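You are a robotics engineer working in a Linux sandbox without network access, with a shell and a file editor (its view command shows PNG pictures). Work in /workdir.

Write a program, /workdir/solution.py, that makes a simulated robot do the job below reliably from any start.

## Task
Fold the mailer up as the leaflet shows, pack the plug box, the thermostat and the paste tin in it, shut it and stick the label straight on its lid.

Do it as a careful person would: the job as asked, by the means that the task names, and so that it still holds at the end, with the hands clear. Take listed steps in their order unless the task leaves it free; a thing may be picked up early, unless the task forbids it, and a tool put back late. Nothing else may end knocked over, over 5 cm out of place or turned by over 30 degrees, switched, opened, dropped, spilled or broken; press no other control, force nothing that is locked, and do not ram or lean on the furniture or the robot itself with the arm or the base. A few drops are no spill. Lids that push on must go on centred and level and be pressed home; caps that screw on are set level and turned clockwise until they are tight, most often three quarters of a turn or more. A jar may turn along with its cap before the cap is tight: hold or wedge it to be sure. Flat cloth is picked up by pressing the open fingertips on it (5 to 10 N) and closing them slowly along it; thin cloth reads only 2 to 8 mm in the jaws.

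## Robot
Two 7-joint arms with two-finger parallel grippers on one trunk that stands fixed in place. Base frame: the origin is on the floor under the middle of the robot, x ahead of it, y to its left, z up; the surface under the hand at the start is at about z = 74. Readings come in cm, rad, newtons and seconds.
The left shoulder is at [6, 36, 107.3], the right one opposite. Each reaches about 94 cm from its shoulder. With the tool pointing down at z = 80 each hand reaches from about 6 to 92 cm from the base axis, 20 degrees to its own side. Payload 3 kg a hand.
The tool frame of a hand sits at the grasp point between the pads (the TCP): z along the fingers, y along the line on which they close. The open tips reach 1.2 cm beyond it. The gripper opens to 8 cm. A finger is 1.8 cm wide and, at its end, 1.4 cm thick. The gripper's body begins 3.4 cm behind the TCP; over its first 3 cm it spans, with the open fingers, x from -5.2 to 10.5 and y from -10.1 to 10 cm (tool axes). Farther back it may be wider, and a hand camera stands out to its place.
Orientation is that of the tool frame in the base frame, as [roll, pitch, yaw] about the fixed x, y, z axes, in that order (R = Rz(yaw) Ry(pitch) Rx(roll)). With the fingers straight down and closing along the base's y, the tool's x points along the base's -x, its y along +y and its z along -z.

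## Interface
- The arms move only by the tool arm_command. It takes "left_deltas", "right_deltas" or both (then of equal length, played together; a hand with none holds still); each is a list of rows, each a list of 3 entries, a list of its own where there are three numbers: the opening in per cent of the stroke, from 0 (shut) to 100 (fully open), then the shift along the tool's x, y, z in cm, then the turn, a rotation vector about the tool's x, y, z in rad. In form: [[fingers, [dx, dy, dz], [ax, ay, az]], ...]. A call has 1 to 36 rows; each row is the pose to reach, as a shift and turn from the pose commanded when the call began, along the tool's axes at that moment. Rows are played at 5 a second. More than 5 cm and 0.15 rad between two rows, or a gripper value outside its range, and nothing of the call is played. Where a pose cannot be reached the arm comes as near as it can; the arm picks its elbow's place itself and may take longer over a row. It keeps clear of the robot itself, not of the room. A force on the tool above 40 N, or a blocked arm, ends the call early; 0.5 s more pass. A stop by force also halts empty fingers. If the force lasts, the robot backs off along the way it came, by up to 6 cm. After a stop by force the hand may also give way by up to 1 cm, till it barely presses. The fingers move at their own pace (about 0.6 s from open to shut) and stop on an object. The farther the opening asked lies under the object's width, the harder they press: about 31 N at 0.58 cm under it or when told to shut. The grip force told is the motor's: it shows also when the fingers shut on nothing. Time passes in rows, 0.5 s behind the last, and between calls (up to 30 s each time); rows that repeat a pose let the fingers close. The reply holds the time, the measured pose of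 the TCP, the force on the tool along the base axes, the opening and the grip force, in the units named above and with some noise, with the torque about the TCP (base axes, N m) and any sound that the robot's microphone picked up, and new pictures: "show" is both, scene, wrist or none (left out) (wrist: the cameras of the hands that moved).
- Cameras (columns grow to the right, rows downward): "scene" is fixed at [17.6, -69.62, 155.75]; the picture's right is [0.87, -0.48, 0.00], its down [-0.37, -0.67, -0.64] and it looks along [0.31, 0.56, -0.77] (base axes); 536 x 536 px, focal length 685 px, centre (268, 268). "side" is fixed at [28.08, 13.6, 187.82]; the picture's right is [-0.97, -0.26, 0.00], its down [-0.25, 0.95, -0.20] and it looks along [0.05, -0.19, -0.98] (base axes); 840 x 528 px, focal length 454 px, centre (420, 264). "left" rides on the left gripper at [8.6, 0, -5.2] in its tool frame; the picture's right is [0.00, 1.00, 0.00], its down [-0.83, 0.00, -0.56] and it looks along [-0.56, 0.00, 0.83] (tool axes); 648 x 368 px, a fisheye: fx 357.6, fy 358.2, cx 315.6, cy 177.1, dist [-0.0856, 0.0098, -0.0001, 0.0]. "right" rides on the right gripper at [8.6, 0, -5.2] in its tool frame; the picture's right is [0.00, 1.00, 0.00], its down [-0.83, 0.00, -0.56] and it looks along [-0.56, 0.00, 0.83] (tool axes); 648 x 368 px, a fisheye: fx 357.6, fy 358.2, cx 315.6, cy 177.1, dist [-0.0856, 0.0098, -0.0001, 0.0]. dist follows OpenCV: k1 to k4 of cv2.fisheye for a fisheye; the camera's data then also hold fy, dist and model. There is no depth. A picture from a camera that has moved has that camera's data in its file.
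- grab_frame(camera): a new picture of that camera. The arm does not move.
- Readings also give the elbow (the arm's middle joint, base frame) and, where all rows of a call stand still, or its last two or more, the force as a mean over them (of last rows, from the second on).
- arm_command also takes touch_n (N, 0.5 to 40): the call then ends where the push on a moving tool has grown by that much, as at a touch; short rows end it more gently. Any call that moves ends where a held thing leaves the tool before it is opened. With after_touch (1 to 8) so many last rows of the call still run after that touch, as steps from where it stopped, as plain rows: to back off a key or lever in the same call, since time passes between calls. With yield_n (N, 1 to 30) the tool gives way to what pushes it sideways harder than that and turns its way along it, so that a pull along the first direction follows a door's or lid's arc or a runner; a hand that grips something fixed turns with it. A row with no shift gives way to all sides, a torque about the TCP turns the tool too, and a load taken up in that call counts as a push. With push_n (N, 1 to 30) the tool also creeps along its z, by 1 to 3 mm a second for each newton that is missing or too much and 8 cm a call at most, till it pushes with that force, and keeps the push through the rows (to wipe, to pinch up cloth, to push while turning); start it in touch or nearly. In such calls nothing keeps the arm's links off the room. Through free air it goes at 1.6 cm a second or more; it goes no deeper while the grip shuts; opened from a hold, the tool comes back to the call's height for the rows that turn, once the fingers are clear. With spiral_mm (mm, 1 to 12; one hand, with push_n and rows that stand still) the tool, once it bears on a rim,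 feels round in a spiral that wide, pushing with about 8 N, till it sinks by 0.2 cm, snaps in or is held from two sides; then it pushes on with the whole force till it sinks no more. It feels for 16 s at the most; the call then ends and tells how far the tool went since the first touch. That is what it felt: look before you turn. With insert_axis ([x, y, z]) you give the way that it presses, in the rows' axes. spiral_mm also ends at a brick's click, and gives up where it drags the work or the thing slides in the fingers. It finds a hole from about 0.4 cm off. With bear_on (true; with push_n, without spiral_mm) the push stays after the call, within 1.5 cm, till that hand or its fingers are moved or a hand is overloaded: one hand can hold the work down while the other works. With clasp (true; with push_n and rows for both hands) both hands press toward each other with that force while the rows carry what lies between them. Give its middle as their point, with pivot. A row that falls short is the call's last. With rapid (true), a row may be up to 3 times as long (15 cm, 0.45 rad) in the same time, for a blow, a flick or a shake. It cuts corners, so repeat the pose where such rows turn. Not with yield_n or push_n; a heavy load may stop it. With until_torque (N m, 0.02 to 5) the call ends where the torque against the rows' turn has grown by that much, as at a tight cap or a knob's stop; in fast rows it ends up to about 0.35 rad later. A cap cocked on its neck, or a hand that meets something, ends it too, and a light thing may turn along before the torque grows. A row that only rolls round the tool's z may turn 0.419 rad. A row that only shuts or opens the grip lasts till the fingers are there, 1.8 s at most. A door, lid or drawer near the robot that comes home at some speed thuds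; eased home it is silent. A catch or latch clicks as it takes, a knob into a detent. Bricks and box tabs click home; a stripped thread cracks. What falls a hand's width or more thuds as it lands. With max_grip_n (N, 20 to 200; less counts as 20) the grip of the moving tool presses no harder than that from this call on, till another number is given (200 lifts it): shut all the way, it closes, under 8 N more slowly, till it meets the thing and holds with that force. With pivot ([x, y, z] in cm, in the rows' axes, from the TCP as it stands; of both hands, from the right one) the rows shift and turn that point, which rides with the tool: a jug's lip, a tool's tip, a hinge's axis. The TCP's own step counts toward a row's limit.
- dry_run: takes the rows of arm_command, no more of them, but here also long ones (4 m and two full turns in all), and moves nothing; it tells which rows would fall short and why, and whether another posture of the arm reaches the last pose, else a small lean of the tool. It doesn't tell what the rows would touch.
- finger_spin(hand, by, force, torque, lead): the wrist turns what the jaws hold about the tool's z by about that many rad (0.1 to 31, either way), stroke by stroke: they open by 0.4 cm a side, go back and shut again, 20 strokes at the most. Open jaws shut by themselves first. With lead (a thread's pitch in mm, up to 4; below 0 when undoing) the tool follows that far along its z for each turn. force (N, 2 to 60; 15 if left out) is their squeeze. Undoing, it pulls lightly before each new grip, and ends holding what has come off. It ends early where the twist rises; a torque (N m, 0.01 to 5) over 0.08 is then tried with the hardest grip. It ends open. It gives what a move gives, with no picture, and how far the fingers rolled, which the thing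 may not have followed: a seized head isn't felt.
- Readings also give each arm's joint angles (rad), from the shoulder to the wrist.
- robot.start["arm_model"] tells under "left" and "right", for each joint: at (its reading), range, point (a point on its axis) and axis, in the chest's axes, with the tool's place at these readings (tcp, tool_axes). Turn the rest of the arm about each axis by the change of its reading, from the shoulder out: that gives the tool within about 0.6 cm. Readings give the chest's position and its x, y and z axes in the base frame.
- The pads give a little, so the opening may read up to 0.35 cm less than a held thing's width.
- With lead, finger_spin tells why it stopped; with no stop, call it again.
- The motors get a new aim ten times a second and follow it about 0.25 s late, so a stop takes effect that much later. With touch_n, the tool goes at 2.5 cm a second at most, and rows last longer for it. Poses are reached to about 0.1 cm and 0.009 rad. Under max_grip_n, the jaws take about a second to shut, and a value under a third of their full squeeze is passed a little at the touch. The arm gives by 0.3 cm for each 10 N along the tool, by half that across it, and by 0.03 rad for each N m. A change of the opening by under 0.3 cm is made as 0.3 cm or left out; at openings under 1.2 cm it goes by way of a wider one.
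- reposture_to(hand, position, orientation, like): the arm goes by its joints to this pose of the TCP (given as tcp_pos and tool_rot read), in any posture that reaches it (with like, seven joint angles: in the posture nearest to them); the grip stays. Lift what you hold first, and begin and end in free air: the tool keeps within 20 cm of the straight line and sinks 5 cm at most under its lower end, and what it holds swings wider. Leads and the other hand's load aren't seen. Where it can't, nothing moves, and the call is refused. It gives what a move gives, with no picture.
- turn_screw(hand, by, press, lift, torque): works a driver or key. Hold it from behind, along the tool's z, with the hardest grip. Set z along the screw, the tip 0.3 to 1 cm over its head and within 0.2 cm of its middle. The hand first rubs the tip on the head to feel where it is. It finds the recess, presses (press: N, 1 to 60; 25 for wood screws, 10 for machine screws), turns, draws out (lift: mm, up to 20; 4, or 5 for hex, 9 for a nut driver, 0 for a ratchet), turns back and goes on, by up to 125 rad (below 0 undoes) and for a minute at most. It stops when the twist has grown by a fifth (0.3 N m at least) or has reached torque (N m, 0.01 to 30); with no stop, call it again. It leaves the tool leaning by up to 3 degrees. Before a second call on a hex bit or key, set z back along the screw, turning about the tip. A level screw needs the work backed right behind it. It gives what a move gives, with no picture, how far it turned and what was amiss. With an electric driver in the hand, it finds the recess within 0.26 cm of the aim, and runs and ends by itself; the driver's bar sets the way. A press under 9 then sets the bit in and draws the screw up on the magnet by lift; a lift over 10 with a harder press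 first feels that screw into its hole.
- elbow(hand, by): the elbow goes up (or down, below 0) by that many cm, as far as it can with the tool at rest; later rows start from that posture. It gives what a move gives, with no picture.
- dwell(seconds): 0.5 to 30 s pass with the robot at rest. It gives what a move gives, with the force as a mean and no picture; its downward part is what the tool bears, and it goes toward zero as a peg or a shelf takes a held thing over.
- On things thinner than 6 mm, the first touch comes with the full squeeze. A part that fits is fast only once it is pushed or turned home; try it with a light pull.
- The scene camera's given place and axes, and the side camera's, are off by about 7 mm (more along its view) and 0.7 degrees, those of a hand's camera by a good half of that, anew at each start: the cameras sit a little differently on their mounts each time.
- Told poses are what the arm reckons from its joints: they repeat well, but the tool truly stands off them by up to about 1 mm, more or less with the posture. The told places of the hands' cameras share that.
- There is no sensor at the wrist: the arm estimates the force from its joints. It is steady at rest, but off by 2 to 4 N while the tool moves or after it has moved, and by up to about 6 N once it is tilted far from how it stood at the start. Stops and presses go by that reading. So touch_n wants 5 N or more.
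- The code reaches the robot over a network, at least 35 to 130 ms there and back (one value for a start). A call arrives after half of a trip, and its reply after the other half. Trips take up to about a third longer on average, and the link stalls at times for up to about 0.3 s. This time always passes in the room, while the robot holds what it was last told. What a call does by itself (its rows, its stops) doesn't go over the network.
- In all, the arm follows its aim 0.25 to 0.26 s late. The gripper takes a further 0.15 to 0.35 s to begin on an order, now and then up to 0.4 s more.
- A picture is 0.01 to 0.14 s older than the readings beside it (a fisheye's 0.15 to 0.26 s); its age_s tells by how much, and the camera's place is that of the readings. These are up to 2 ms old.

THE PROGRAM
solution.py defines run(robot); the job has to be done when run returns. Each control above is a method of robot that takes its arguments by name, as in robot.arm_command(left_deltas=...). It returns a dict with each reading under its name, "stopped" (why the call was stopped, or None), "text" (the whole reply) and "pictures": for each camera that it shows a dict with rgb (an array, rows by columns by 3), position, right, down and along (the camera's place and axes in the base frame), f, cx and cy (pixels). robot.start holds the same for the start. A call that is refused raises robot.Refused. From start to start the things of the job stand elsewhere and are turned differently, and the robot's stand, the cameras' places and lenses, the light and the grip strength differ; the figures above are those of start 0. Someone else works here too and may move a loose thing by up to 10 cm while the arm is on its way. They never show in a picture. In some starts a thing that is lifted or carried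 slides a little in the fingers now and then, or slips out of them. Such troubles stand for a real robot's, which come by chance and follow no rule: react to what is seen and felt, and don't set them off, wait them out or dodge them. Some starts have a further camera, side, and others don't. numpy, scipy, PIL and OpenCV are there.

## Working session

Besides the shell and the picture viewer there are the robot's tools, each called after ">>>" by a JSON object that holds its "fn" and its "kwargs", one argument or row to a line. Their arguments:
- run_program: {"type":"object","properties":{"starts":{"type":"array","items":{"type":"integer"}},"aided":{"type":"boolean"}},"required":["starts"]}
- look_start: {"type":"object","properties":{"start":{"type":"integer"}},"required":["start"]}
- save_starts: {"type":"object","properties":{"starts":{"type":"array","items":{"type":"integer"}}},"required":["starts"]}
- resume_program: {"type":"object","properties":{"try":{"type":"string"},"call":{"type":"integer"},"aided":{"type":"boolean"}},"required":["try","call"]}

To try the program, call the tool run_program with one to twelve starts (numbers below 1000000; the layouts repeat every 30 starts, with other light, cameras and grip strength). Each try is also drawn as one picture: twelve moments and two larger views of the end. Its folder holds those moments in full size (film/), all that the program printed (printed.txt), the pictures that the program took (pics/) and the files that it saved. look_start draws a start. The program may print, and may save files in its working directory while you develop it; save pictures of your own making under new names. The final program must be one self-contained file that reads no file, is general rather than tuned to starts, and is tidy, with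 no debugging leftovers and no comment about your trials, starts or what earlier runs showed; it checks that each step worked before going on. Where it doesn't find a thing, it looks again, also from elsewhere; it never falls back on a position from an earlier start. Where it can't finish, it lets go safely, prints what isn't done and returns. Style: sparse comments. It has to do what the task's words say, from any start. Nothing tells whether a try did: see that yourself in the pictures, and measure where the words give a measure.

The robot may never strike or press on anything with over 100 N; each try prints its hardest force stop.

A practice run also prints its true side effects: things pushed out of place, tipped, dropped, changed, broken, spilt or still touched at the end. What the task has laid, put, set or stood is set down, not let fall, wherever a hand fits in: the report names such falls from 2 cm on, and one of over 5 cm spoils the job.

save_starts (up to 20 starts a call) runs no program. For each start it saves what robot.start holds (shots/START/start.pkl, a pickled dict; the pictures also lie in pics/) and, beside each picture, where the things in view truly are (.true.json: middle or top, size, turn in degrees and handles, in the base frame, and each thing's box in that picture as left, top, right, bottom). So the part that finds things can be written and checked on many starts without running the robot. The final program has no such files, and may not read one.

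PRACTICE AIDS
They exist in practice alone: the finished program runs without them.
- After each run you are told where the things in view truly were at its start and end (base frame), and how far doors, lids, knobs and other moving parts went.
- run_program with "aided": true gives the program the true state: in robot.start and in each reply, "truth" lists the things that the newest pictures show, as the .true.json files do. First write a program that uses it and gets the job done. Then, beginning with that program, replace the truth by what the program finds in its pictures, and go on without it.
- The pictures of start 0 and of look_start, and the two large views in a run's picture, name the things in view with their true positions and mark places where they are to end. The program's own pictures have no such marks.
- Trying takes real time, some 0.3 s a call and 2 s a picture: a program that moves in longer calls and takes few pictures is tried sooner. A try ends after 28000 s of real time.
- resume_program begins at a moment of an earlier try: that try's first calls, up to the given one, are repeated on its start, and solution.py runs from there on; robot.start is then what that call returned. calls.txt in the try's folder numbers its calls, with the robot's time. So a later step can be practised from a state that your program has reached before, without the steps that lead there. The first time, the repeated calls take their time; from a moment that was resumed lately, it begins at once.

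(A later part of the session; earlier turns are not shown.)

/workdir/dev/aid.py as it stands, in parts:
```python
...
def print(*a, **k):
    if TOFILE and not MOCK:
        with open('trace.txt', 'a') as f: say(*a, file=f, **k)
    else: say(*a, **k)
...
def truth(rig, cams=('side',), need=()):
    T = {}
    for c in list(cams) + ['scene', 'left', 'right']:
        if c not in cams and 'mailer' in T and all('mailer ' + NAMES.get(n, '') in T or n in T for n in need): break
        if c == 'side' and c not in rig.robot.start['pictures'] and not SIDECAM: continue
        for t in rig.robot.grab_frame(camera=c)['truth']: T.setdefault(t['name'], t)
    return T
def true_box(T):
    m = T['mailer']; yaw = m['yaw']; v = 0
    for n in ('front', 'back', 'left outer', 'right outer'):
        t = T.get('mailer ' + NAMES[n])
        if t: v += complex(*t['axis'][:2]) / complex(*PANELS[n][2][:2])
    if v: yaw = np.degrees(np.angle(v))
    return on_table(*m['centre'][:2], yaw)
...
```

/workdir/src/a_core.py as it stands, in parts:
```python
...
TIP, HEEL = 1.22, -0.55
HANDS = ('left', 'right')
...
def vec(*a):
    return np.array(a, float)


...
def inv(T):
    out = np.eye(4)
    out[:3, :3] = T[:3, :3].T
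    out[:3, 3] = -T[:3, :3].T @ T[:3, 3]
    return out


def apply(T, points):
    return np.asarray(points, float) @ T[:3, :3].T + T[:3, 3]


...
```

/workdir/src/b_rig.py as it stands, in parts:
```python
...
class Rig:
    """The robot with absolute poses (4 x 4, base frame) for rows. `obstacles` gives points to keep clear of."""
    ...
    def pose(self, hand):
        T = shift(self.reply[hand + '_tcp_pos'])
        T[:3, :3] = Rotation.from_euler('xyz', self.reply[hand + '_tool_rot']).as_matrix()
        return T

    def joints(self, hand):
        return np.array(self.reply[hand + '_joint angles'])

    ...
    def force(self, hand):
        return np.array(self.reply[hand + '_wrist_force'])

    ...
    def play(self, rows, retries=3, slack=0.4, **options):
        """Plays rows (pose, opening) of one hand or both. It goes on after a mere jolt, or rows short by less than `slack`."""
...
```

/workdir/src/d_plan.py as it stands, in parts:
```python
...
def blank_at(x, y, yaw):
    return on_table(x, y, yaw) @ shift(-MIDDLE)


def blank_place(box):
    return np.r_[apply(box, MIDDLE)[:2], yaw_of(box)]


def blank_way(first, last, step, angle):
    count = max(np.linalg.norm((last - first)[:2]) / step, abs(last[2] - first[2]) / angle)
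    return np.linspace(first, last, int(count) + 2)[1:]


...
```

```bash
cd /workdir; cat runs/114_start51/trace.txt | cut -c1-220; sed -n 112,135p runs/114_start51/calls.txt | cut -c1-260; cat rs; cat dev/sub.py; ls dev
```

```text
DROP plug box park carry 5 7 hand [-53.47  26.89   3.79] (array([-51.17,  24.29,   0.9 ]), 0)
STOP stopped in row 6 (left hand): the held thing left the tool make_room/park/carry
DROP paste tin park carry 2 9 hand [-34.25  26.94   4.5 ] (array([-29.2 ,  24.19,   1.2 ]), 0)
STOP stopped in row 3 (left hand): the held thing left the tool make_room/park/carry
DROP thermostat park carry 6 10 hand [-41.44  40.82   4.65] (array([-41.27,  41.28,   2.2 ]), 1)
JOLT  make_room/park/carry
JOLT stopped in row 26 (right hand): the force on the tool passed its limit at 40 N (the readings are from after the stop); the commanded pose is now the m fold_up/lay_out/drag
JOLT stopped in row 1 (right hand): the force on the tool passed its limit at 40 N (the readings are from after the stop); the commanded pose is now the me fold_up/lay_out/drag
JOLT stopped in row 10 (right hand): the force on the tool passed its limit at 40 N (the readings are from after the stop); the commanded pose is now the m fold_up/lay_out/drag
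STOP stopped in row 6 (right hand): the force on the tool passed its limit at 40 N (the readings are from fold_up/lay_out/drag
STOP stopped in row 6 (right hand): the force on the tool passed its limit at 40 N (the readings are from fold_up/lay_out/drag
STOP stopped in row 6 (right hand): the force on the tool passed its limit at 40 N (the readings are from fold_up/lay_out/drag
STOP stopped in row 6 (right hand): the force on the tool passed its limit at 40 N (the readings are from fold_up/lay_out/drag
end: box [40.3  7.6] -86.6 z-0.05 t0 | | l [-13.44   6.     1.58] F[1 1 0] w0.00 | r [10.39  1.39  1.48] F[-2  2 -2] w0.00
112 190.9 s reposture_to
113 191.8 s arm_command
114 195.6 s arm_command
115 196.7 s dwell
116 196.7 s grab_frame
117 197.8 s dwell
118 197.8 s grab_frame
119 199.8 s arm_command
120 200.9 s arm_command
121 203.1 s arm_command
122 208.7 s arm_command
123 209.3 s arm_command
124 211.8 s arm_command
125 213.5 s arm_command
126 213.5 s grab_frame
127 213.6 s grab_frame
128 213.6 s grab_frame
129 213.7 s grab_frame
#!/bin/bash
# rs PART RUN:K ... : solution.py for resuming
cd /workdir; p=$1; shift; [ $# -gt 0 ] && python dev/res.py "$@"; cat src/[a-y]_*.py dev/aid.py dev/state.py dev/$p.py > solution.py; python -c "import solution"
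def sub(p, pairs):
    s = open('/workdir/' + p).read()
    for a, b in pairs:
        assert s.count(a) == 1, (p, s.count(a), a[:70])
        s = s.replace(a, b)
    open('/workdir/' + p, 'w').write(s)
aid.py
base.py
chk.py
col.py
col2.py
e1.py
e2.py
e3.py
e4.py
e5.py
e6.py
e7.py
e8.py
e9.py
edges.json
env.sh
f1.py
f2.py
f3.py
f4.py
f5.py
fs.py
fs2.py
fs3.py
g1.py
g2.py
g3.py
g4.py
g5.py
g6.py
gap.py
geo.py
h1.py
h10.py
h2.py
h3.py
h4.py
h5.py
h6.py
h7.py
h8.py
h9.py
l1.py
l2.py
l3.py
l4.py
l5.py
lab.py
laberr.py
layouts.py
lerr.py
m1.py
mock.py
old_straddle.txt
outl.py
p1.py
p2.py
p3.py
pl.py
pl2.py
q1.py
q2.py
r1.py
r2.py
r3.py
res.py
s1.py
s2.py
s3.py
s4.py
sheet.py
srch.py
state.py
sub.py
sw.py
t1.py
t2.py
t3.py
v1.py
vis.py
w1.py
w2.py
```

```bash
cd /workdir; cat dev/state.py | cut -c1-400; cat dev/res.py; ls runs/114_start51; cat > dev/d1.py <<'EOF'

def run(robot):
    rig = Rig(robot, None); T = truth(rig); B = true_box(T); first = blank_place(B)
    print(first, {h: (apply(inv(B), rig.pose(h)[:3, 3]), rig.force(h), rig.joints(h)) for h in HANDS})
    last = vec(first[0], 0, 0); last = vec(46.8 - 1.2, 7.9, -90)
    holds = {h: inv(B) @ rig.pose(h) for h in HANDS}
    for h in HANDS: holds[h][2, 3] = TIP - 0.05
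    way = [blank_at(*p) for p in blank_way(first, last, 0.45, 1.2)]
    for k in range(0, len(way), 5):
        try: rig.play({h: [(B @ holds[h], 0) for B in way[k:k + 5]] for h in HANDS}, retries=0)
        except Stopped as e: print('stop', rig.reply['text'][:400])
        print(k, *[x for h in HANDS for x in (rig.pose(h)[:3, 3], np.round(rig.force(h)))], rig.joints('right'))
EOF
./mk d1
```

```text
from numpy import array, float32
STATES = [{'box': array([[-0.01406,  0.9999 ,  0.     , 49.53908],
       [-0.9999 , -0.01406,  0.     , 22.2298 ],
       [ 0.     ,  0.     ,  1.     , 74.     ],
       [ 0.     ,  0.     ,  0.     ,  1.     ]]), 'folds': {'front': np.float64(82.36431507072619), 'left front ear': 81, 'left back ear': 81, 'left outer': 22}, 'holder': 'left', 'grasp': array([[ -0.98469,  -0.0039 ,   0.17428,  -7.29331],
       [  0.1743 ,  -0.00617,   0.98467, -12.11287],
       [ -0.00276,   0.99997,   0.00676,   0.15   ],
       [  0.     ,   0.     ,   0.     ,   1.     ]]), 'near': np.float64(34.89999999999995), 'left': np.float64(70.00000000000162), 'label': array([[ -0.32557,   0.94552,   0.     ,  47.26   ],
       [ -0.94552,  -0.32557,   0.     , -23.5    ],
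       [  0.     ,   0.     ,   1.     ,  81.5    ],
       [  0.     ,   0.     ,   0.     ,   1.     ]]), 'items': {'plug box': array([[ 0. ,  1. ,  0. , 46.9],
       [-1. ,  0. ,  0. , 65. ],
       [ 0. ,  0. ,  1. , 74. ],
       [ 0. ,  0. ,  0. ,  1. ]]), 'paste tin': array([[ 0. ,  1. ,  0. , 56.9],
       [-1. ,  0. ,  0. , 65. ],
       [ 0. ,  0. ,  1. , 74. ],
       [ 0. ,  0. ,  0. ,  1. ]]), 'thermostat': array([[ 0. ,  1. ,  0. , 63.9],
       [-1. ,  0. ,  0. , 65. ],
       [ 0. ,  0. ,  1. , 74. ],
       [ 0. ,  0. ,  0. ,  1. ]])}, 'clock': 506.4, 'cams': {'left': (array([[ 0.99999,  0.00293, -0.00145, -0.15977],
       [-0.00291,  0.99995,  0.00969, -0.00361],
       [ 0.00148, -0.00969,  0.99995, -0.18067],
       [ 0.     ,  0.     ,  0.     ,  1.     ]]), array([4.85784, 4.77483, 4.61926], dtype=float32)), 'right': (array([[ 0.99997, -0.00417,  0.00616,  0.18754],
       [ 0.00421,  0.99998, -0.00502, -0.26508],
       [-0.00614,  0.00504,  0.99997, -0.38321],
       [ 0.     ,  0.     ,  0.     ,  1.     ]]), array([4.90666, 4.86898, 4.73667], dtype=float32))}, 'aim': {'left': array([[ 0.03109,  0.99024,  0.13584, 42.72126],
       [ 0.98461, -0.00696, -0.17461, 29.6907 ],
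       [-0.17196,  0.13917, -0.97522, 79.99258],
       [ 0.     ,  0.     ,  0.     ,  1.     ]]), 'right': array([[  0.     ,  -1.     ,   0.     ,  52.61907],
       [ -1.     ,  -0.     ,  -0.00013,   4.33412],
       [  0.00013,   0.     ,  -1.     , 106.61845],
       [  0.     ,   0.     ,   0.     ,   1.     ]])}, 'opening': {'left': 0, 'right': 30.0}, 'strained': set(), 'hand': 'right', 'known': {'left front ear': 83.0, 'left back ear': 79.8, 'left outer': 25.4, 'left top': 1.3, 'left inner': 1.3, 'right back ear': 0.4, 'right wing': 0.2, 'right outer': 0.4, 'right top': 0.3, 'right inner': -0.0, 'front': 81.9, 'back': -0.0, 'lid': 0.0, 'tuck': 0.1, '

def restore(robot):
    J = Aided(robot); clock = robot.start['clock']
    s = min(STATES, key=lambda s: abs(s['clock'] - clock) + 3 * sum(np.abs(s['aim'][h] - J.rig.pose(h)).max() for h in HANDS) * (abs(s['clock'] - clock) < 9))
    for k in ('box', 'folds', 'holder', 'grasp', 'near', 'left', 'label', 'items'): setattr(J, k, s[k])
    for h, (m, t) in s['cams'].items(): J.cameras[h].mount, J.cameras[h].table = m, t
    if abs(s['clock'] - clock) < 9: J.rig.opening, J.rig.strained = s['opening'], s['strained']
    J.rig.bearing = {h: 25 for h in J.rig.strained}; KNOWN.update(s['known']); LAST.update(s['known'])
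    return J
def guarded(J, f):
    try: f()
    except Failed as e: print('FAILED', str(e)[:150], [f.name for f in __import__('traceback').extract_tb(e.__traceback__)][2:]); VERBOSE.append(1); J.note('end')
"""python dev/res.py RUN:K ... -> dev/state.py with those logged states (picked at run time by the clock), prints the calls"""
import sys, glob, pickle, numpy as np
np.set_printoptions(precision=5, suppress=True); out = []
for a in sys.argv[1:]:
    run, k = a.split(':'); d = glob.glob('/workdir/runs/%s' % run)[0]; L = pickle.load(open(d + '/log.pkl', 'rb'))[int(k)]
    s = {k: v for k, v in L.items() if k not in ('lens', 'blocks', 'before', 'prior', 'true')}
    calls = [l.split() for l in open(d + '/calls.txt') if l[0].isdigit()]
    n = min((abs(float(c[1]) - s['clock']), int(c[0])) for c in calls if c[3] != 'grab_frame')[1]
    print(run, 'call', n, 'clock', s['clock']); out.append(s)
open('/workdir/dev/state.py', 'w').write('\nfrom numpy import array, float32\nSTATES = %r\n' % out + '''
def restore(robot):
    J = Aided(robot); clock = robot.start['clock']
    s = min(STATES, key=lambda s: abs(s['clock'] - clock) + 3 * sum(np.abs(s['aim'][h] - J.rig.pose(h)).max() for h in HANDS) * (abs(s['clock'] - clock) < 9))
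    for k in ('box', 'folds', 'holder', 'grasp', 'near', 'left', 'label', 'items'): setattr(J, k, s[k])
    for h, (m, t) in s['cams'].items(): J.cameras[h].mount, J.cameras[h].table = m, t
    if abs(s['clock'] - clock) < 9: J.rig.opening, J.rig.strained = s['opening'], s['strained']
    J.rig.bearing = {h: 25 for h in J.rig.strained}; KNOWN.update(s['known']); LAST.update(s['known'])
    return J
def guarded(J, f):
    try: f()
    except Failed as e: print('FAILED', str(e)[:150], [f.name for f in __import__('traceback').extract_tb(e.__traceback__)][2:]); VERBOSE.append(1); J.note('end')
''')
calls.txt
film
film.png
pics
printed.txt
resume.pkl
solution.py
trace.txt
```

>>> {"fn": "resume_program", "kwargs": {
  "try": "114_start51",
  "call": 121,
  "aided": true
}}

```text
start 51: the program ran to its end; ended at 214 s after 8 calls; force stops 1, the hardest at 40 N; side effects: order box is still touched; order box left back ear is still touched; order box right side is still touched; order box left side is still touched; picture: runs/115_start51/film.png
truly, at the start (base frame, cm): mailer middle [42.2, -8.9, 74.1], turned -74.0 degrees; plug box middle [39.6, 30.6, 74.9], turned 45.0 degrees; mailer inside top [42.6, -8.8, 74.3], turned -74.0 degrees; thermostat middle [68.6, 15.9, 76.2], turned -149.0 degrees; paste tin middle [55.8, 20.4, 75.2], turned -75.0 degrees; label middle [62.8, -27.5, 81.5], turned -120.0 degrees; label feeder middle [65.1, -28.8, 77.7], turned -120.0 degrees; mailer right back ear middle [54.4, -17.6, 74.1], turned to 0.0 degrees (shut 90.0, open 0.0); mailer right lid wing middle [63.1, -13.8, 74.1], turned to 0.0 degrees (shut 90.0, open 0.0); mailer right inner wall middle [47.7, -27.8, 74.1], turned to 0.0 degrees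 (shut 90.0, open 0.0); mailer right wall top middle [46.7, -24.4, 74.1], turned to 0.0 degrees (shut 90.0, open 0.0); mailer right outer wall middle [45.7, -21.0, 74.1], turned to 0.0 degrees (shut 90.0, open 0.0); mailer back wall middle [51.2, -6.2, 74.1], turned to -0.0 degrees (shut 90.0, open 0.0); mailer lid middle [60.1, -3.6, 74.1], turned to -0.0 degrees (shut 90.0, open 0.0); mailer right front ear middle [36.6, -22.8, 74.1], turned to -0.0 degrees (shut 90.0, open 0.0); mailer tuck flap middle [68.6, -1.2, 74.1], turned to -0.0 degrees (shut 90.0, open 0.0)
truly, at the end (base frame, cm): mailer middle [39.6, 7.3, 74.1], turned -88.0 degrees; plug box middle [53.1, 49.7, 74.9], turned 0.0 degrees; mailer inside top [40.0, 7.3, 74.3], turned -88.0 degrees; thermostat middle [70.4, 49.8, 76.2], turned -179.0 degrees; paste tin middle [62.9, 49.8, 75.2], turned -76.0 degrees; label middle [62.8, -27.5, 81.5], turned -120.0 degrees; mailer right outer wall middle [40.1, -5.3, 74.1], turned to 0.0 degrees (shut 90.0, open 0.0); mailer left back ear middle [48.5, 19.4, 74.1], turned to -0.0 degrees (shut 90.0, open 0.0); mailer right wall top middle [40.2, -8.9, 74.2], turned to 0.2 degrees (shut 90.0, open 0.0); mailer left outer wall middle [39.2, 19.9, 74.1], turned to -0.0 degrees (shut 90.0, open 0.0); mailer left wall top middle [39.0, 23.5, 74.2], turned to 0.5 degrees (shut 90.0, open 0.0); mailer right back ear middle [49.3, -4.1, 74.2], turned to 0.2 degrees (shut 90.0, open 0.0); mailer left inner wall middle [38.9, 27.0, 74.2], turned to -0.0 degrees (shut 90.0, open 0.0); mailer right inner wall middle [40.3, -12.4, 74.2], turned to -0.0 degrees (shut 90.0, open 0.0); mailer right front ear middle [30.8, -4.7, 74.2], turned to 0.1 degrees (shut 90.0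, open 0.0); mailer back wall middle [49.0, 7.7, 74.2], turned to 0.0 degrees (shut 90.0, open 0.0)
truly, parts that move: mailer right back ear turns from 90 (shut) to 0 (open) degrees: 0 at the start, 0 to 0.2 on the way, 0.2 at the end; mailer right lid wing turns from 90 (shut) to 0 (open) degrees: 0 at the start, 0 to 0 on the way, 0 at the end; mailer right inner wall turns from 90 (shut) to 0 (open) degrees: 0 at the start, 0 to 0 on the way, -0 at the end; mailer right wall top turns from 90 (shut) to 0 (open) degrees: 0 at the start, 0 to 0.2 on the way, 0.2 at the end; mailer right outer wall turns from 90 (shut) to 0 (open) degrees: 0 at the start, 0 to 0 on the way, 0 at the end; mailer back wall turns from 90 (shut) to 0 (open) degrees: -0 at the start, -0 to 0.1 on the way, 0 at the end; mailer lid turns from 90 (shut) to 0 (open) degrees: -0 at the start, -0 to -0 on the way, -0 at the end; mailer right front ear turns from 90 (shut) to 0 (open) degrees: -0 at the start, -0 to 0.1 on the way, 0.1 at the end
[ 48.44  -7.08 -73.74] {'left': (array([-13.26,   6.29,   1.56]), array([-2.3,  2.4, 12.3]), array([ 0.15,  0.56,  0.42,  2.34, -0.67,  0.35, -0.27])), 'right': (array([10.9 ,  2.85,  1.48]), array([-1.1, -0.7,  7. ]), array([-0.26,  0.54,  0.51,  2.43, -0.87,  0.34, -0.69]))}
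0 [44.7   7.56 75.53] [-2. -6. 19.] [ 47.3  -16.52  75.47] [ 1. -7. 14.] [-0.2   0.55  0.5   2.43 -0.86  0.34 -0.61]
5 [44.86  9.79 75.55] [-1. -8. 20.] [ 46.4  -14.28  75.47] [ 2. -8. 13.] [-0.14  0.55  0.5   2.42 -0.86  0.34 -0.51]
10 [45.   12.18 75.55] [ 0. -7. 19.] [ 45.44 -11.92  75.45] [ 3. -7. 14.] [-0.09  0.55  0.5   2.41 -0.84  0.34 -0.43]
15 [45.14 14.42 75.54] [-0. -9. 19.] [44.62 -9.61 75.46] [ 2. -8. 15.] [-0.02  0.56  0.49  2.4  -0.83  0.35 -0.34]
STOP stopped in row 4 (right hand): the force on the tool passed its limit at 40 N (the readings are from _run_code/<module>/run
stop clock: 210.7
left_tcp_pos: [45.29, 15.43, 75.56]
left_tool_rot: [3.133, 0.007, 1.524]
left_wrist_force: [1.2, -1.9, 3.6]
left_torque: [0.1, 0.14, 0.11]
left_grip_width: 0.0
left_grasp_force: 23.9
left_joint angles: [-0.052, 0.489, 0.393, 2.489, -0.768, 0.257, -0.571]
left_elbow: [27.7, 34.0, 131.61]
right_tcp_pos: [44.16, -8.55, 75.5]
right_tool_rot: [3.142, 0.0, -1.609]
right_wrist_force: [0.2, 0
20 [45.29 15.43 75.56] [ 1. -2.  4.] [44.16 -8.55 75.5 ] [ 0.  1. -1.] [-0.01  0.56  0.5   2.39 -0.82  0.36 -0.32]
25 [45.25 19.2  75.54] [ 0. -5. 13.] [42.72 -4.99 75.46] [ 2. -6. 12.] [ 0.1   0.57  0.48  2.36 -0.81  0.37 -0.17]
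30 [45.39 21.01 75.56] [ 0. -4. 11.] [41.96 -3.07 75.47] [-0. -4.  7.] [ 0.14  0.58  0.49  2.33 -0.79  0.38 -0.12]
```

```bash
cd /workdir; cp -r src bak/src_114; for k in 54 55; do echo == $k; grep -v "^  route" runs/114_start$k/trace.txt | cut -c1-230 | tail -22; done
```

```text
== 54
L2: box [45.1  5.9] -90.6 z0.05 t0 |front=90 LFE=83   moved -0.1 0.0 -0.2 err 0.03 -0.01 -0.4 share 0.99 fold
  seen left front ear 80 true 83
L3: box [45.1  5.9] -90.6 z0.05 t0 |LBE=81   moved 0.0 -0.0 -0.4 err 0.07 0.02 -0.4 share 0.99 fold
  seen left back ear 80 true 81
L4: box [45.1  5.8] -90.6 z0.05 t0 |LO=24   moved -0.0 0.0 -0.4 err 0.00 0.01 -0.6 share 0.97 fold
  seen left outer 26 true 24
L5: box [45.1  5.9] -90.6 z-0.05 t0 |front=82   moved 0.1 0.0 -0.6 err 0.11 -0.01 -0.3 share 0.97 fold_up
L6: box [45.1  5.9] -90.6 z0.05 t0 |front=90 RFE=83   moved 0.1 -0.0 -0.3 err 0.10 -0.03 -0.4 share 0.98 fold
  seen right front ear 80 true 83
L7: box [45.1  5.8] -91.1 z0.05 t0 |RBE=81   moved -0.0 -0.0 0.2 err 0.06 -0.06 0.0 share 0.99 fold
  seen right back ear 80 true 81
L8: box [45.1  5.9] -91.1 z0.05 t0 |RO=24   moved 0.2 -0.1 0.0 err 0.09 -0.01 0.1 share 0.96 fold
  seen right outer 26 true 24
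pinned: box [44.9  6.3] -95.8 z-0.05 t0 |front=88 back=78 LO=19 RBE=88 RO=18 | l [-6.7  -5.53  3.25] F[ 0 -7 24] w2.39 | r [9.12 3.22 5.26] F[ 4 -1 19] w0.27
L9: box [44.9  6.3] -95.8 z-0.05 t0 |   moved 0.5 0.2 4.7 err 0.18 0.06 -0.2 share 0.77 fold_up
  seen back 78 true 77
curled: box [45.1  5.9] -96.3 z-0.05 t0 |front=86 back=79 RFE=90 RO=89 RT=46 RI=111 | l [-6.77 -5.7   3.23] F[ 6 -5 24] w2.39 | r [ 8.22 -1.15  4.13] F[-15   2   3] w2.55
pressed: box [45.2  6.1] -96.9 z-0.05 t0 |front=84 back=83 RO=90 RT=70 RI=104 | l [-6.71 -5.97  3.2 ] F[ 1 -7 25] w2.39 | r [ 8.81 -1.09  3.56] F[ 0 -2 22] w1.59
pressed: box [45.3  6.1] -96.9 z-0.05 t0 |RO=90 RT=70 RI=103 | l [-6.76 -6.04  3.19] F[ 0 -5 25] w2.39 | r [ 8.81 -1.2   3.56] F[ 0 -2 23] w1.59
pressed: box [45.4  6.2] -96.9 z-0.05 t0 |RO=90 RT=70 RI=104 | l [-6.69 -6.09  3.22] F[-1 -5 25] w2.39 | r [ 8.95 -1.25  3.57] F[-1 -1 22] w1.60
pressed: box [45.5  6.2] -96.3 z-0.05 t0 |RO=90 RT=70 RI=105 | l [-6.73 -6.08  3.22] F[-1 -3 24] w2.39 | r [ 8.9  -1.48  3.56] F[ 2 -1 23] w1.59
end: box [45.5  6.2] -96.3 z-0.05 t0 |front=83 | l [-6.73 -6.08  3.22] F[-1 -3 24] w2.39 | r [ 8.9  -1.48  3.56] F[ 2 -1 23] w1.59
== 55
DROP paste tin park carry 4 9 hand [35.92 -0.14  4.46] (array([32.4 ,  2.18,  1.2 ]), 0)
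STOP stopped in row 5 (left hand): the held thing left the tool make_room/park/carry
DROP thermostat park carry 4 7 hand [33.86  1.66  4.68] (array([31.45,  5.26,  2.2 ]), 0)
STOP stopped in row 5 (left hand): the held thing left the tool make_room/park/carry
dragged: box [63.6  9.2] 109.3 z0.05 t0 | | l [15.75 -0.39 25.16] F[-1 -1 -1] w0.00 | r [-16.68  11.    25.19] F[-1  1 -1] w0.00
dragged: box [60.3 12.2] 144.4 z0.05 t0 |front=0 | l [13.86 -5.1  25.2 ] F[-1  0 -1] w0.00 | r [-12.06  16.85  25.21] F[ 0  1 -2] w0.00
dragged: box [58.1 13.7] 174.9 z0.05 t0 |front=0 | l [ 7.37 -8.91 25.19] F[ 0  2 -1] w0.00
dragged: box [54.7 13.2] -148.8 z0.05 t0 |front=0 | l [ -1.27 -10.44  25.16] F[ 0  0 -1] w0.00
dragged: box [52.4 11.2] -126.1 z0.05 t0 |front=0 | l [-11.24  -6.49  25.13] F[1 0 1] w0.00
dragged: box [49.6  7.3] -92.9 z0.05 t0 | | l [-17.33   1.23  25.13] F[ 0  0 -1] w0.00 | r [15.43 10.38 25.15] F[ 0 -1 -2] w0.00
pinched: box [49.9  7.2] -92.3 z-0.05 t0 |front=69 | l [-1.92  2.6   1.74] F[-4 -1 20] w0.00 | r [ 6.22 -8.03  5.  ] F[-1  1 -2] w0.29
L0: box [52.2  6.7] -90.0 z-0.05 t0 |   moved -0.3 -0.2 0.0 err -0.07 -0.00 -0.2 share 0.97 fold_up
JOLT  set_front/pinch_card/grip
L1: box [52.5  6. ] -90.0 z0.05 t0 |front=82   moved -0.8 -0.3 -0.2 err -0.09 -0.10 -0.3 share 0.98 fold_up
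L2: box [52.3  6. ] -90.6 z0.05 t0 |front=91 LFE=83   moved -0.1 0.1 0.3 err -0.07 -0.03 0.1 share 0.99 fold
  seen left front ear 80 true 83
STOP stopped in row 11 (right hand): the held thing left the tool; the commanded pose is now the measured fold/fold_back_ear/scoop_up
end: box [53.5  5.5] -87.1 z0.65 t5 |front=80 LBE=9 | l [-11.36   8.39   4.72] F[-1 -1 -2] w8.00 | r [ 5.54 -7.75  7.8 ] F[-1  1  0] w0.00
```

```bash
cd /workdir; for d in runs/111_* runs/114_* runs/110_*; do echo -n "${d#runs/} "; grep -h "^pinned: box" $d/trace.txt | sed 's/pinned: box//; s/z-0.05 t0//; s/LO=.* | l/| l/' | cut -c1-170 | tr '\n' ' '; grep -h -A1 "^pinned: box" $d/trace.txt | grep -o "moved [-0-9. ]*" ; echo; done | grep -v '^$' | cut -c1-200
```

```text
111_start34  [46.   6.2] -90.6  |front=85 back=91 | l [-7.41 -5.66  3.14] F[-4 -6 26] w2.45 | r [8.94 2.04 4.38] F[ 3 -2 20] w0.26 moved 0.1 -0.4 0.8 
111_start39  [52.8 12. ] -91.7  |front=88 back=90 | l [-7.36 -5.4   3.18] F[-2 -9 26] w2.41 | r [8.96 2.21 4.41] F[ 3 -2 19] w0.26 moved 0.2 -0.3 0.7 
111_start40  [50.  16.2] -90.6  |front=88 back=90 | l [-7.37 -5.33  3.19] F[ 0 -6 25] w2.50 | r [8.93 2.14 4.35] F[ 4 -1 20] w0.27 moved 0.1 -0.2 0.9 
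111_start41  [52.4  7.6] -90.0  |front=88 back=90 | l [-7.32 -5.35  3.18] F[-3 -6 25] w2.44 | r [8.91 2.17 4.52] F[ 4 -5 20] w0.28 moved 0.2 -0.2 1.1 
111_start42  [52.5 17. ] -91.1  |front=89 back=90 | l [-7.42 -5.49  3.17] F[-3 -7 26] w2.42 | r [8.85 2.21 4.51] F[ 1 -3 20] w0.27 moved 0.2 -0.3 1.5 
111_start43  [52.2 11.7] -90.0  |front=85 back=90 | l [-7.29 -5.62  3.17] F[-1 -5 26] w2.44 | r [8.97 2.08 4.48] F[ 2 -4 19] w0.28 moved 0.3 -0.3 1.5 
111_start45  [50.5  6.1] -89.4  |front=91 back=91 | l [-7.53 -5.23  3.16] F[-5 -6 23] w2.45 | r [8.91 2.12 4.35] F[ 3 -3 19] w0.27 moved 0.0 -0.3 -0.4 
111_start46  [52.4 15.1] -91.7  |front=86 back=90 | l [-7.34 -5.68  3.16] F[-7 -7 25] w2.39 | r [8.86 2.14 4.27] F[ 5  1 19] w0.28 moved 0.2 -0.4 1.5 
111_start47  [50.7 26.3] -90.0  |front=90 back=91 | l [-7.64 -5.28  3.17] F[-2 -9 25] w2.39 | r [8.87 2.16 4.25] F[ 2 -1 20] w0.28 moved 0.1 -0.2 0.0 
111_start48  [50.7  6. ] -90.6  |front=90 back=90 RBE=92 RO=19 | l [-7.51 -5.23  3.17] F[-5 -6 26] w2.43 | r [8.87 2.24 4.72] F[ 3 -4 19] w0.27 moved 0.1 -0.2 0.7 
111_start49  [45.7  6.3] -90.0  |front=90 back=90 | l [-7.46 -5.26  3.2 ] F[-3 -8 26] w2.43 | r [8.9  2.12 4.48] F[ 3 -3 20] w0.27 moved 0.1 -0.1 0.3 
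111_start50  [49.9  8.3] -91.1  |front=90 back=90 | l [-7.47 -5.38  3.18] F[-5 -4 27] w2.40 | r [8.87 2.22 4.52] F[ 7 -3 22] w0.27 moved 0.0 -0.1 0.8 
114_start51 
114_start52 
114_start53  [52.7 12.9] -91.1  |front=87 back=90 | l [-7.48 -5.51  3.16] F[-2 -3 25] w2.43 | r [8.91 2.26 4.44] F[ 5 -1 19] w0.27 moved 0.1 -0.2 0.7 
114_start54  [44.9  6.3] -95.8  |front=88 back=78 | l [-6.7  -5.53  3.25] F[ 0 -7 24] w2.39 | r [9.12 3.22 5.26] F[ 4 -1 19] w0.27 moved 0.5 0.2 4.7 
114_start55 
114_start56  [50.9 19.2] -91.1  |front=89 back=89 RBE=91 RO=19 | l [-7.36 -5.39  3.19] F[-3 -4 25] w2.41 | r [8.94 2.22 4.56] F[ 5 -5 20] w0.26 moved 0.3 -0.2 1.3 
114_start57  [50.9  7.3] -91.1  |front=87 back=90 RBE=91 | l [-7.38 -5.44  3.18] F[-2 -6 24] w2.45 | r [8.84 2.18 4.71] F[ 4 -3 19] w0.29 moved 0.0 -0.2 1.2 
114_start58 
110_start30  [45.6 11.5] -91.1  |front=85 back=91 | l [-7.29 -5.69  3.15] F[-1 -5 26] w2.39 | r [8.85 2.14 4.38] F[ 4  1 20] w0.29 moved 0.2 -0.4 1.1 
110_start32  [49.9 21.9] -92.3  |front=88 back=90 | l [-7.44 -5.47  3.14] F[ 0 -7 25] w2.44 | r [8.85 2.16 4.31] F[ 4  0 20] w0.26 moved 0.2 -0.2 1.2 
110_start37  [50.4 13.4] -91.1  |front=90 back=89 RBE=91 | l [-7.3  -5.32  3.19] F[ 0 -4 27] w2.40 | r [8.98 2.37 4.64] F[ 5 -3 20] w0.26 moved 0.2 -0.1 1.5 
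110_start44  [51.  21.2] -91.7  |front=89 back=90 | l [-7.38 -5.38  3.19] F[-2 -4 23] w2.41 | r [8.86 2.28 4.28] F[ 3 -1 19] w0.29 moved 0.2 -0.1 1.3 
```

```bash
cd /workdir; for k in 52 57 58; do echo == $k; grep -v "^  route" runs/114_start$k/trace.txt | grep -E "DROP|missed|moved \[|HOLDS|STOP|blocked|end" | cut -c1-170 | tail -14; tail -2 runs/114_start$k/printed.txt | cut -c1-200; done
```

```text
== 52
DROP plug box park carry 5 13 hand [-34.26 -12.41   7.76] (array([-31.87, -12.33,   3.5 ]), 28)
STOP stopped in row 6 (left hand): the held thing left the tool make_room/park/carry
>> item thermostat moved [-0.57  1.48] score 0.24
>> missed thermostat upright True
>> missed thermostat upright True
>> missed thermostat upright True
>> missed thermostat upright True
>> missed thermostat upright True
end: box [50.7  1.9] -103.9 z-0.05 t0 |front=0
FAILED could not take the thermostat ['fold_up', 'lay_out', 'make_room', 'park', 'pick']
== 57
DROP plug box park carry 3 10 hand [-36.73 -36.61   3.77] (array([-36.69, -36.73,   0.9 ]), 0)
STOP stopped in row 4 (left hand): the held thing left the tool make_room/park/carry
STOP stopped in row 5 (left hand): the held thing left the tool; the commanded pose is now the measured o make_room/park/carry
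DROP plug box pack over 4 8 hand [-8.78 -2.68 10.62] (array([-11.87,  -2.51,   0.9 ]), 0)
STOP stopped in row 5 (left hand): the held thing left the tool run/fill/pack
HOLDS plug box False (array([-11.79,  -2.51,   0.9 ]), 0)
>> item plug box moved [0.07 3.18] score 0.71
>> missed plug box upright True
>> missed plug box upright True
>> missed plug box upright True
>> missed plug box upright True
>> missed plug box upright True
end: box [50.9  7.5] -91.1 z-0.05 t0 |front=89 | l [-12.03  -2.69   9.15] F[-1 -2  0] w7.96
FAILED could not take the plug box ['fill', 'pack', 'pick']
== 58
DROP plug box park carry 2 7 hand [37.15 25.36  3.78] (array([33.28, 24.03,  0.9 ]), 0)
STOP stopped in row 3 (left hand): the held thing left the tool make_room/park/carry
STOP stopped in row 5 (left hand): the held thing left the tool; the commanded pose is now the measured o make_room/park/carry
STOP stopped in row 1 (left hand): the held thing left the tool; the commanded pose is now the measured o make_room/park/slipped
end: box [59.2 15.3] 70.0 z-0.05 t0 |
FAILED stopped in row 1 (left hand): the held thing left the tool; the commanded pose is now the measured one ['fold_up', 'lay_out', 'make_room', 'park', 'slipped', 'go', '_heard', 'play']
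```

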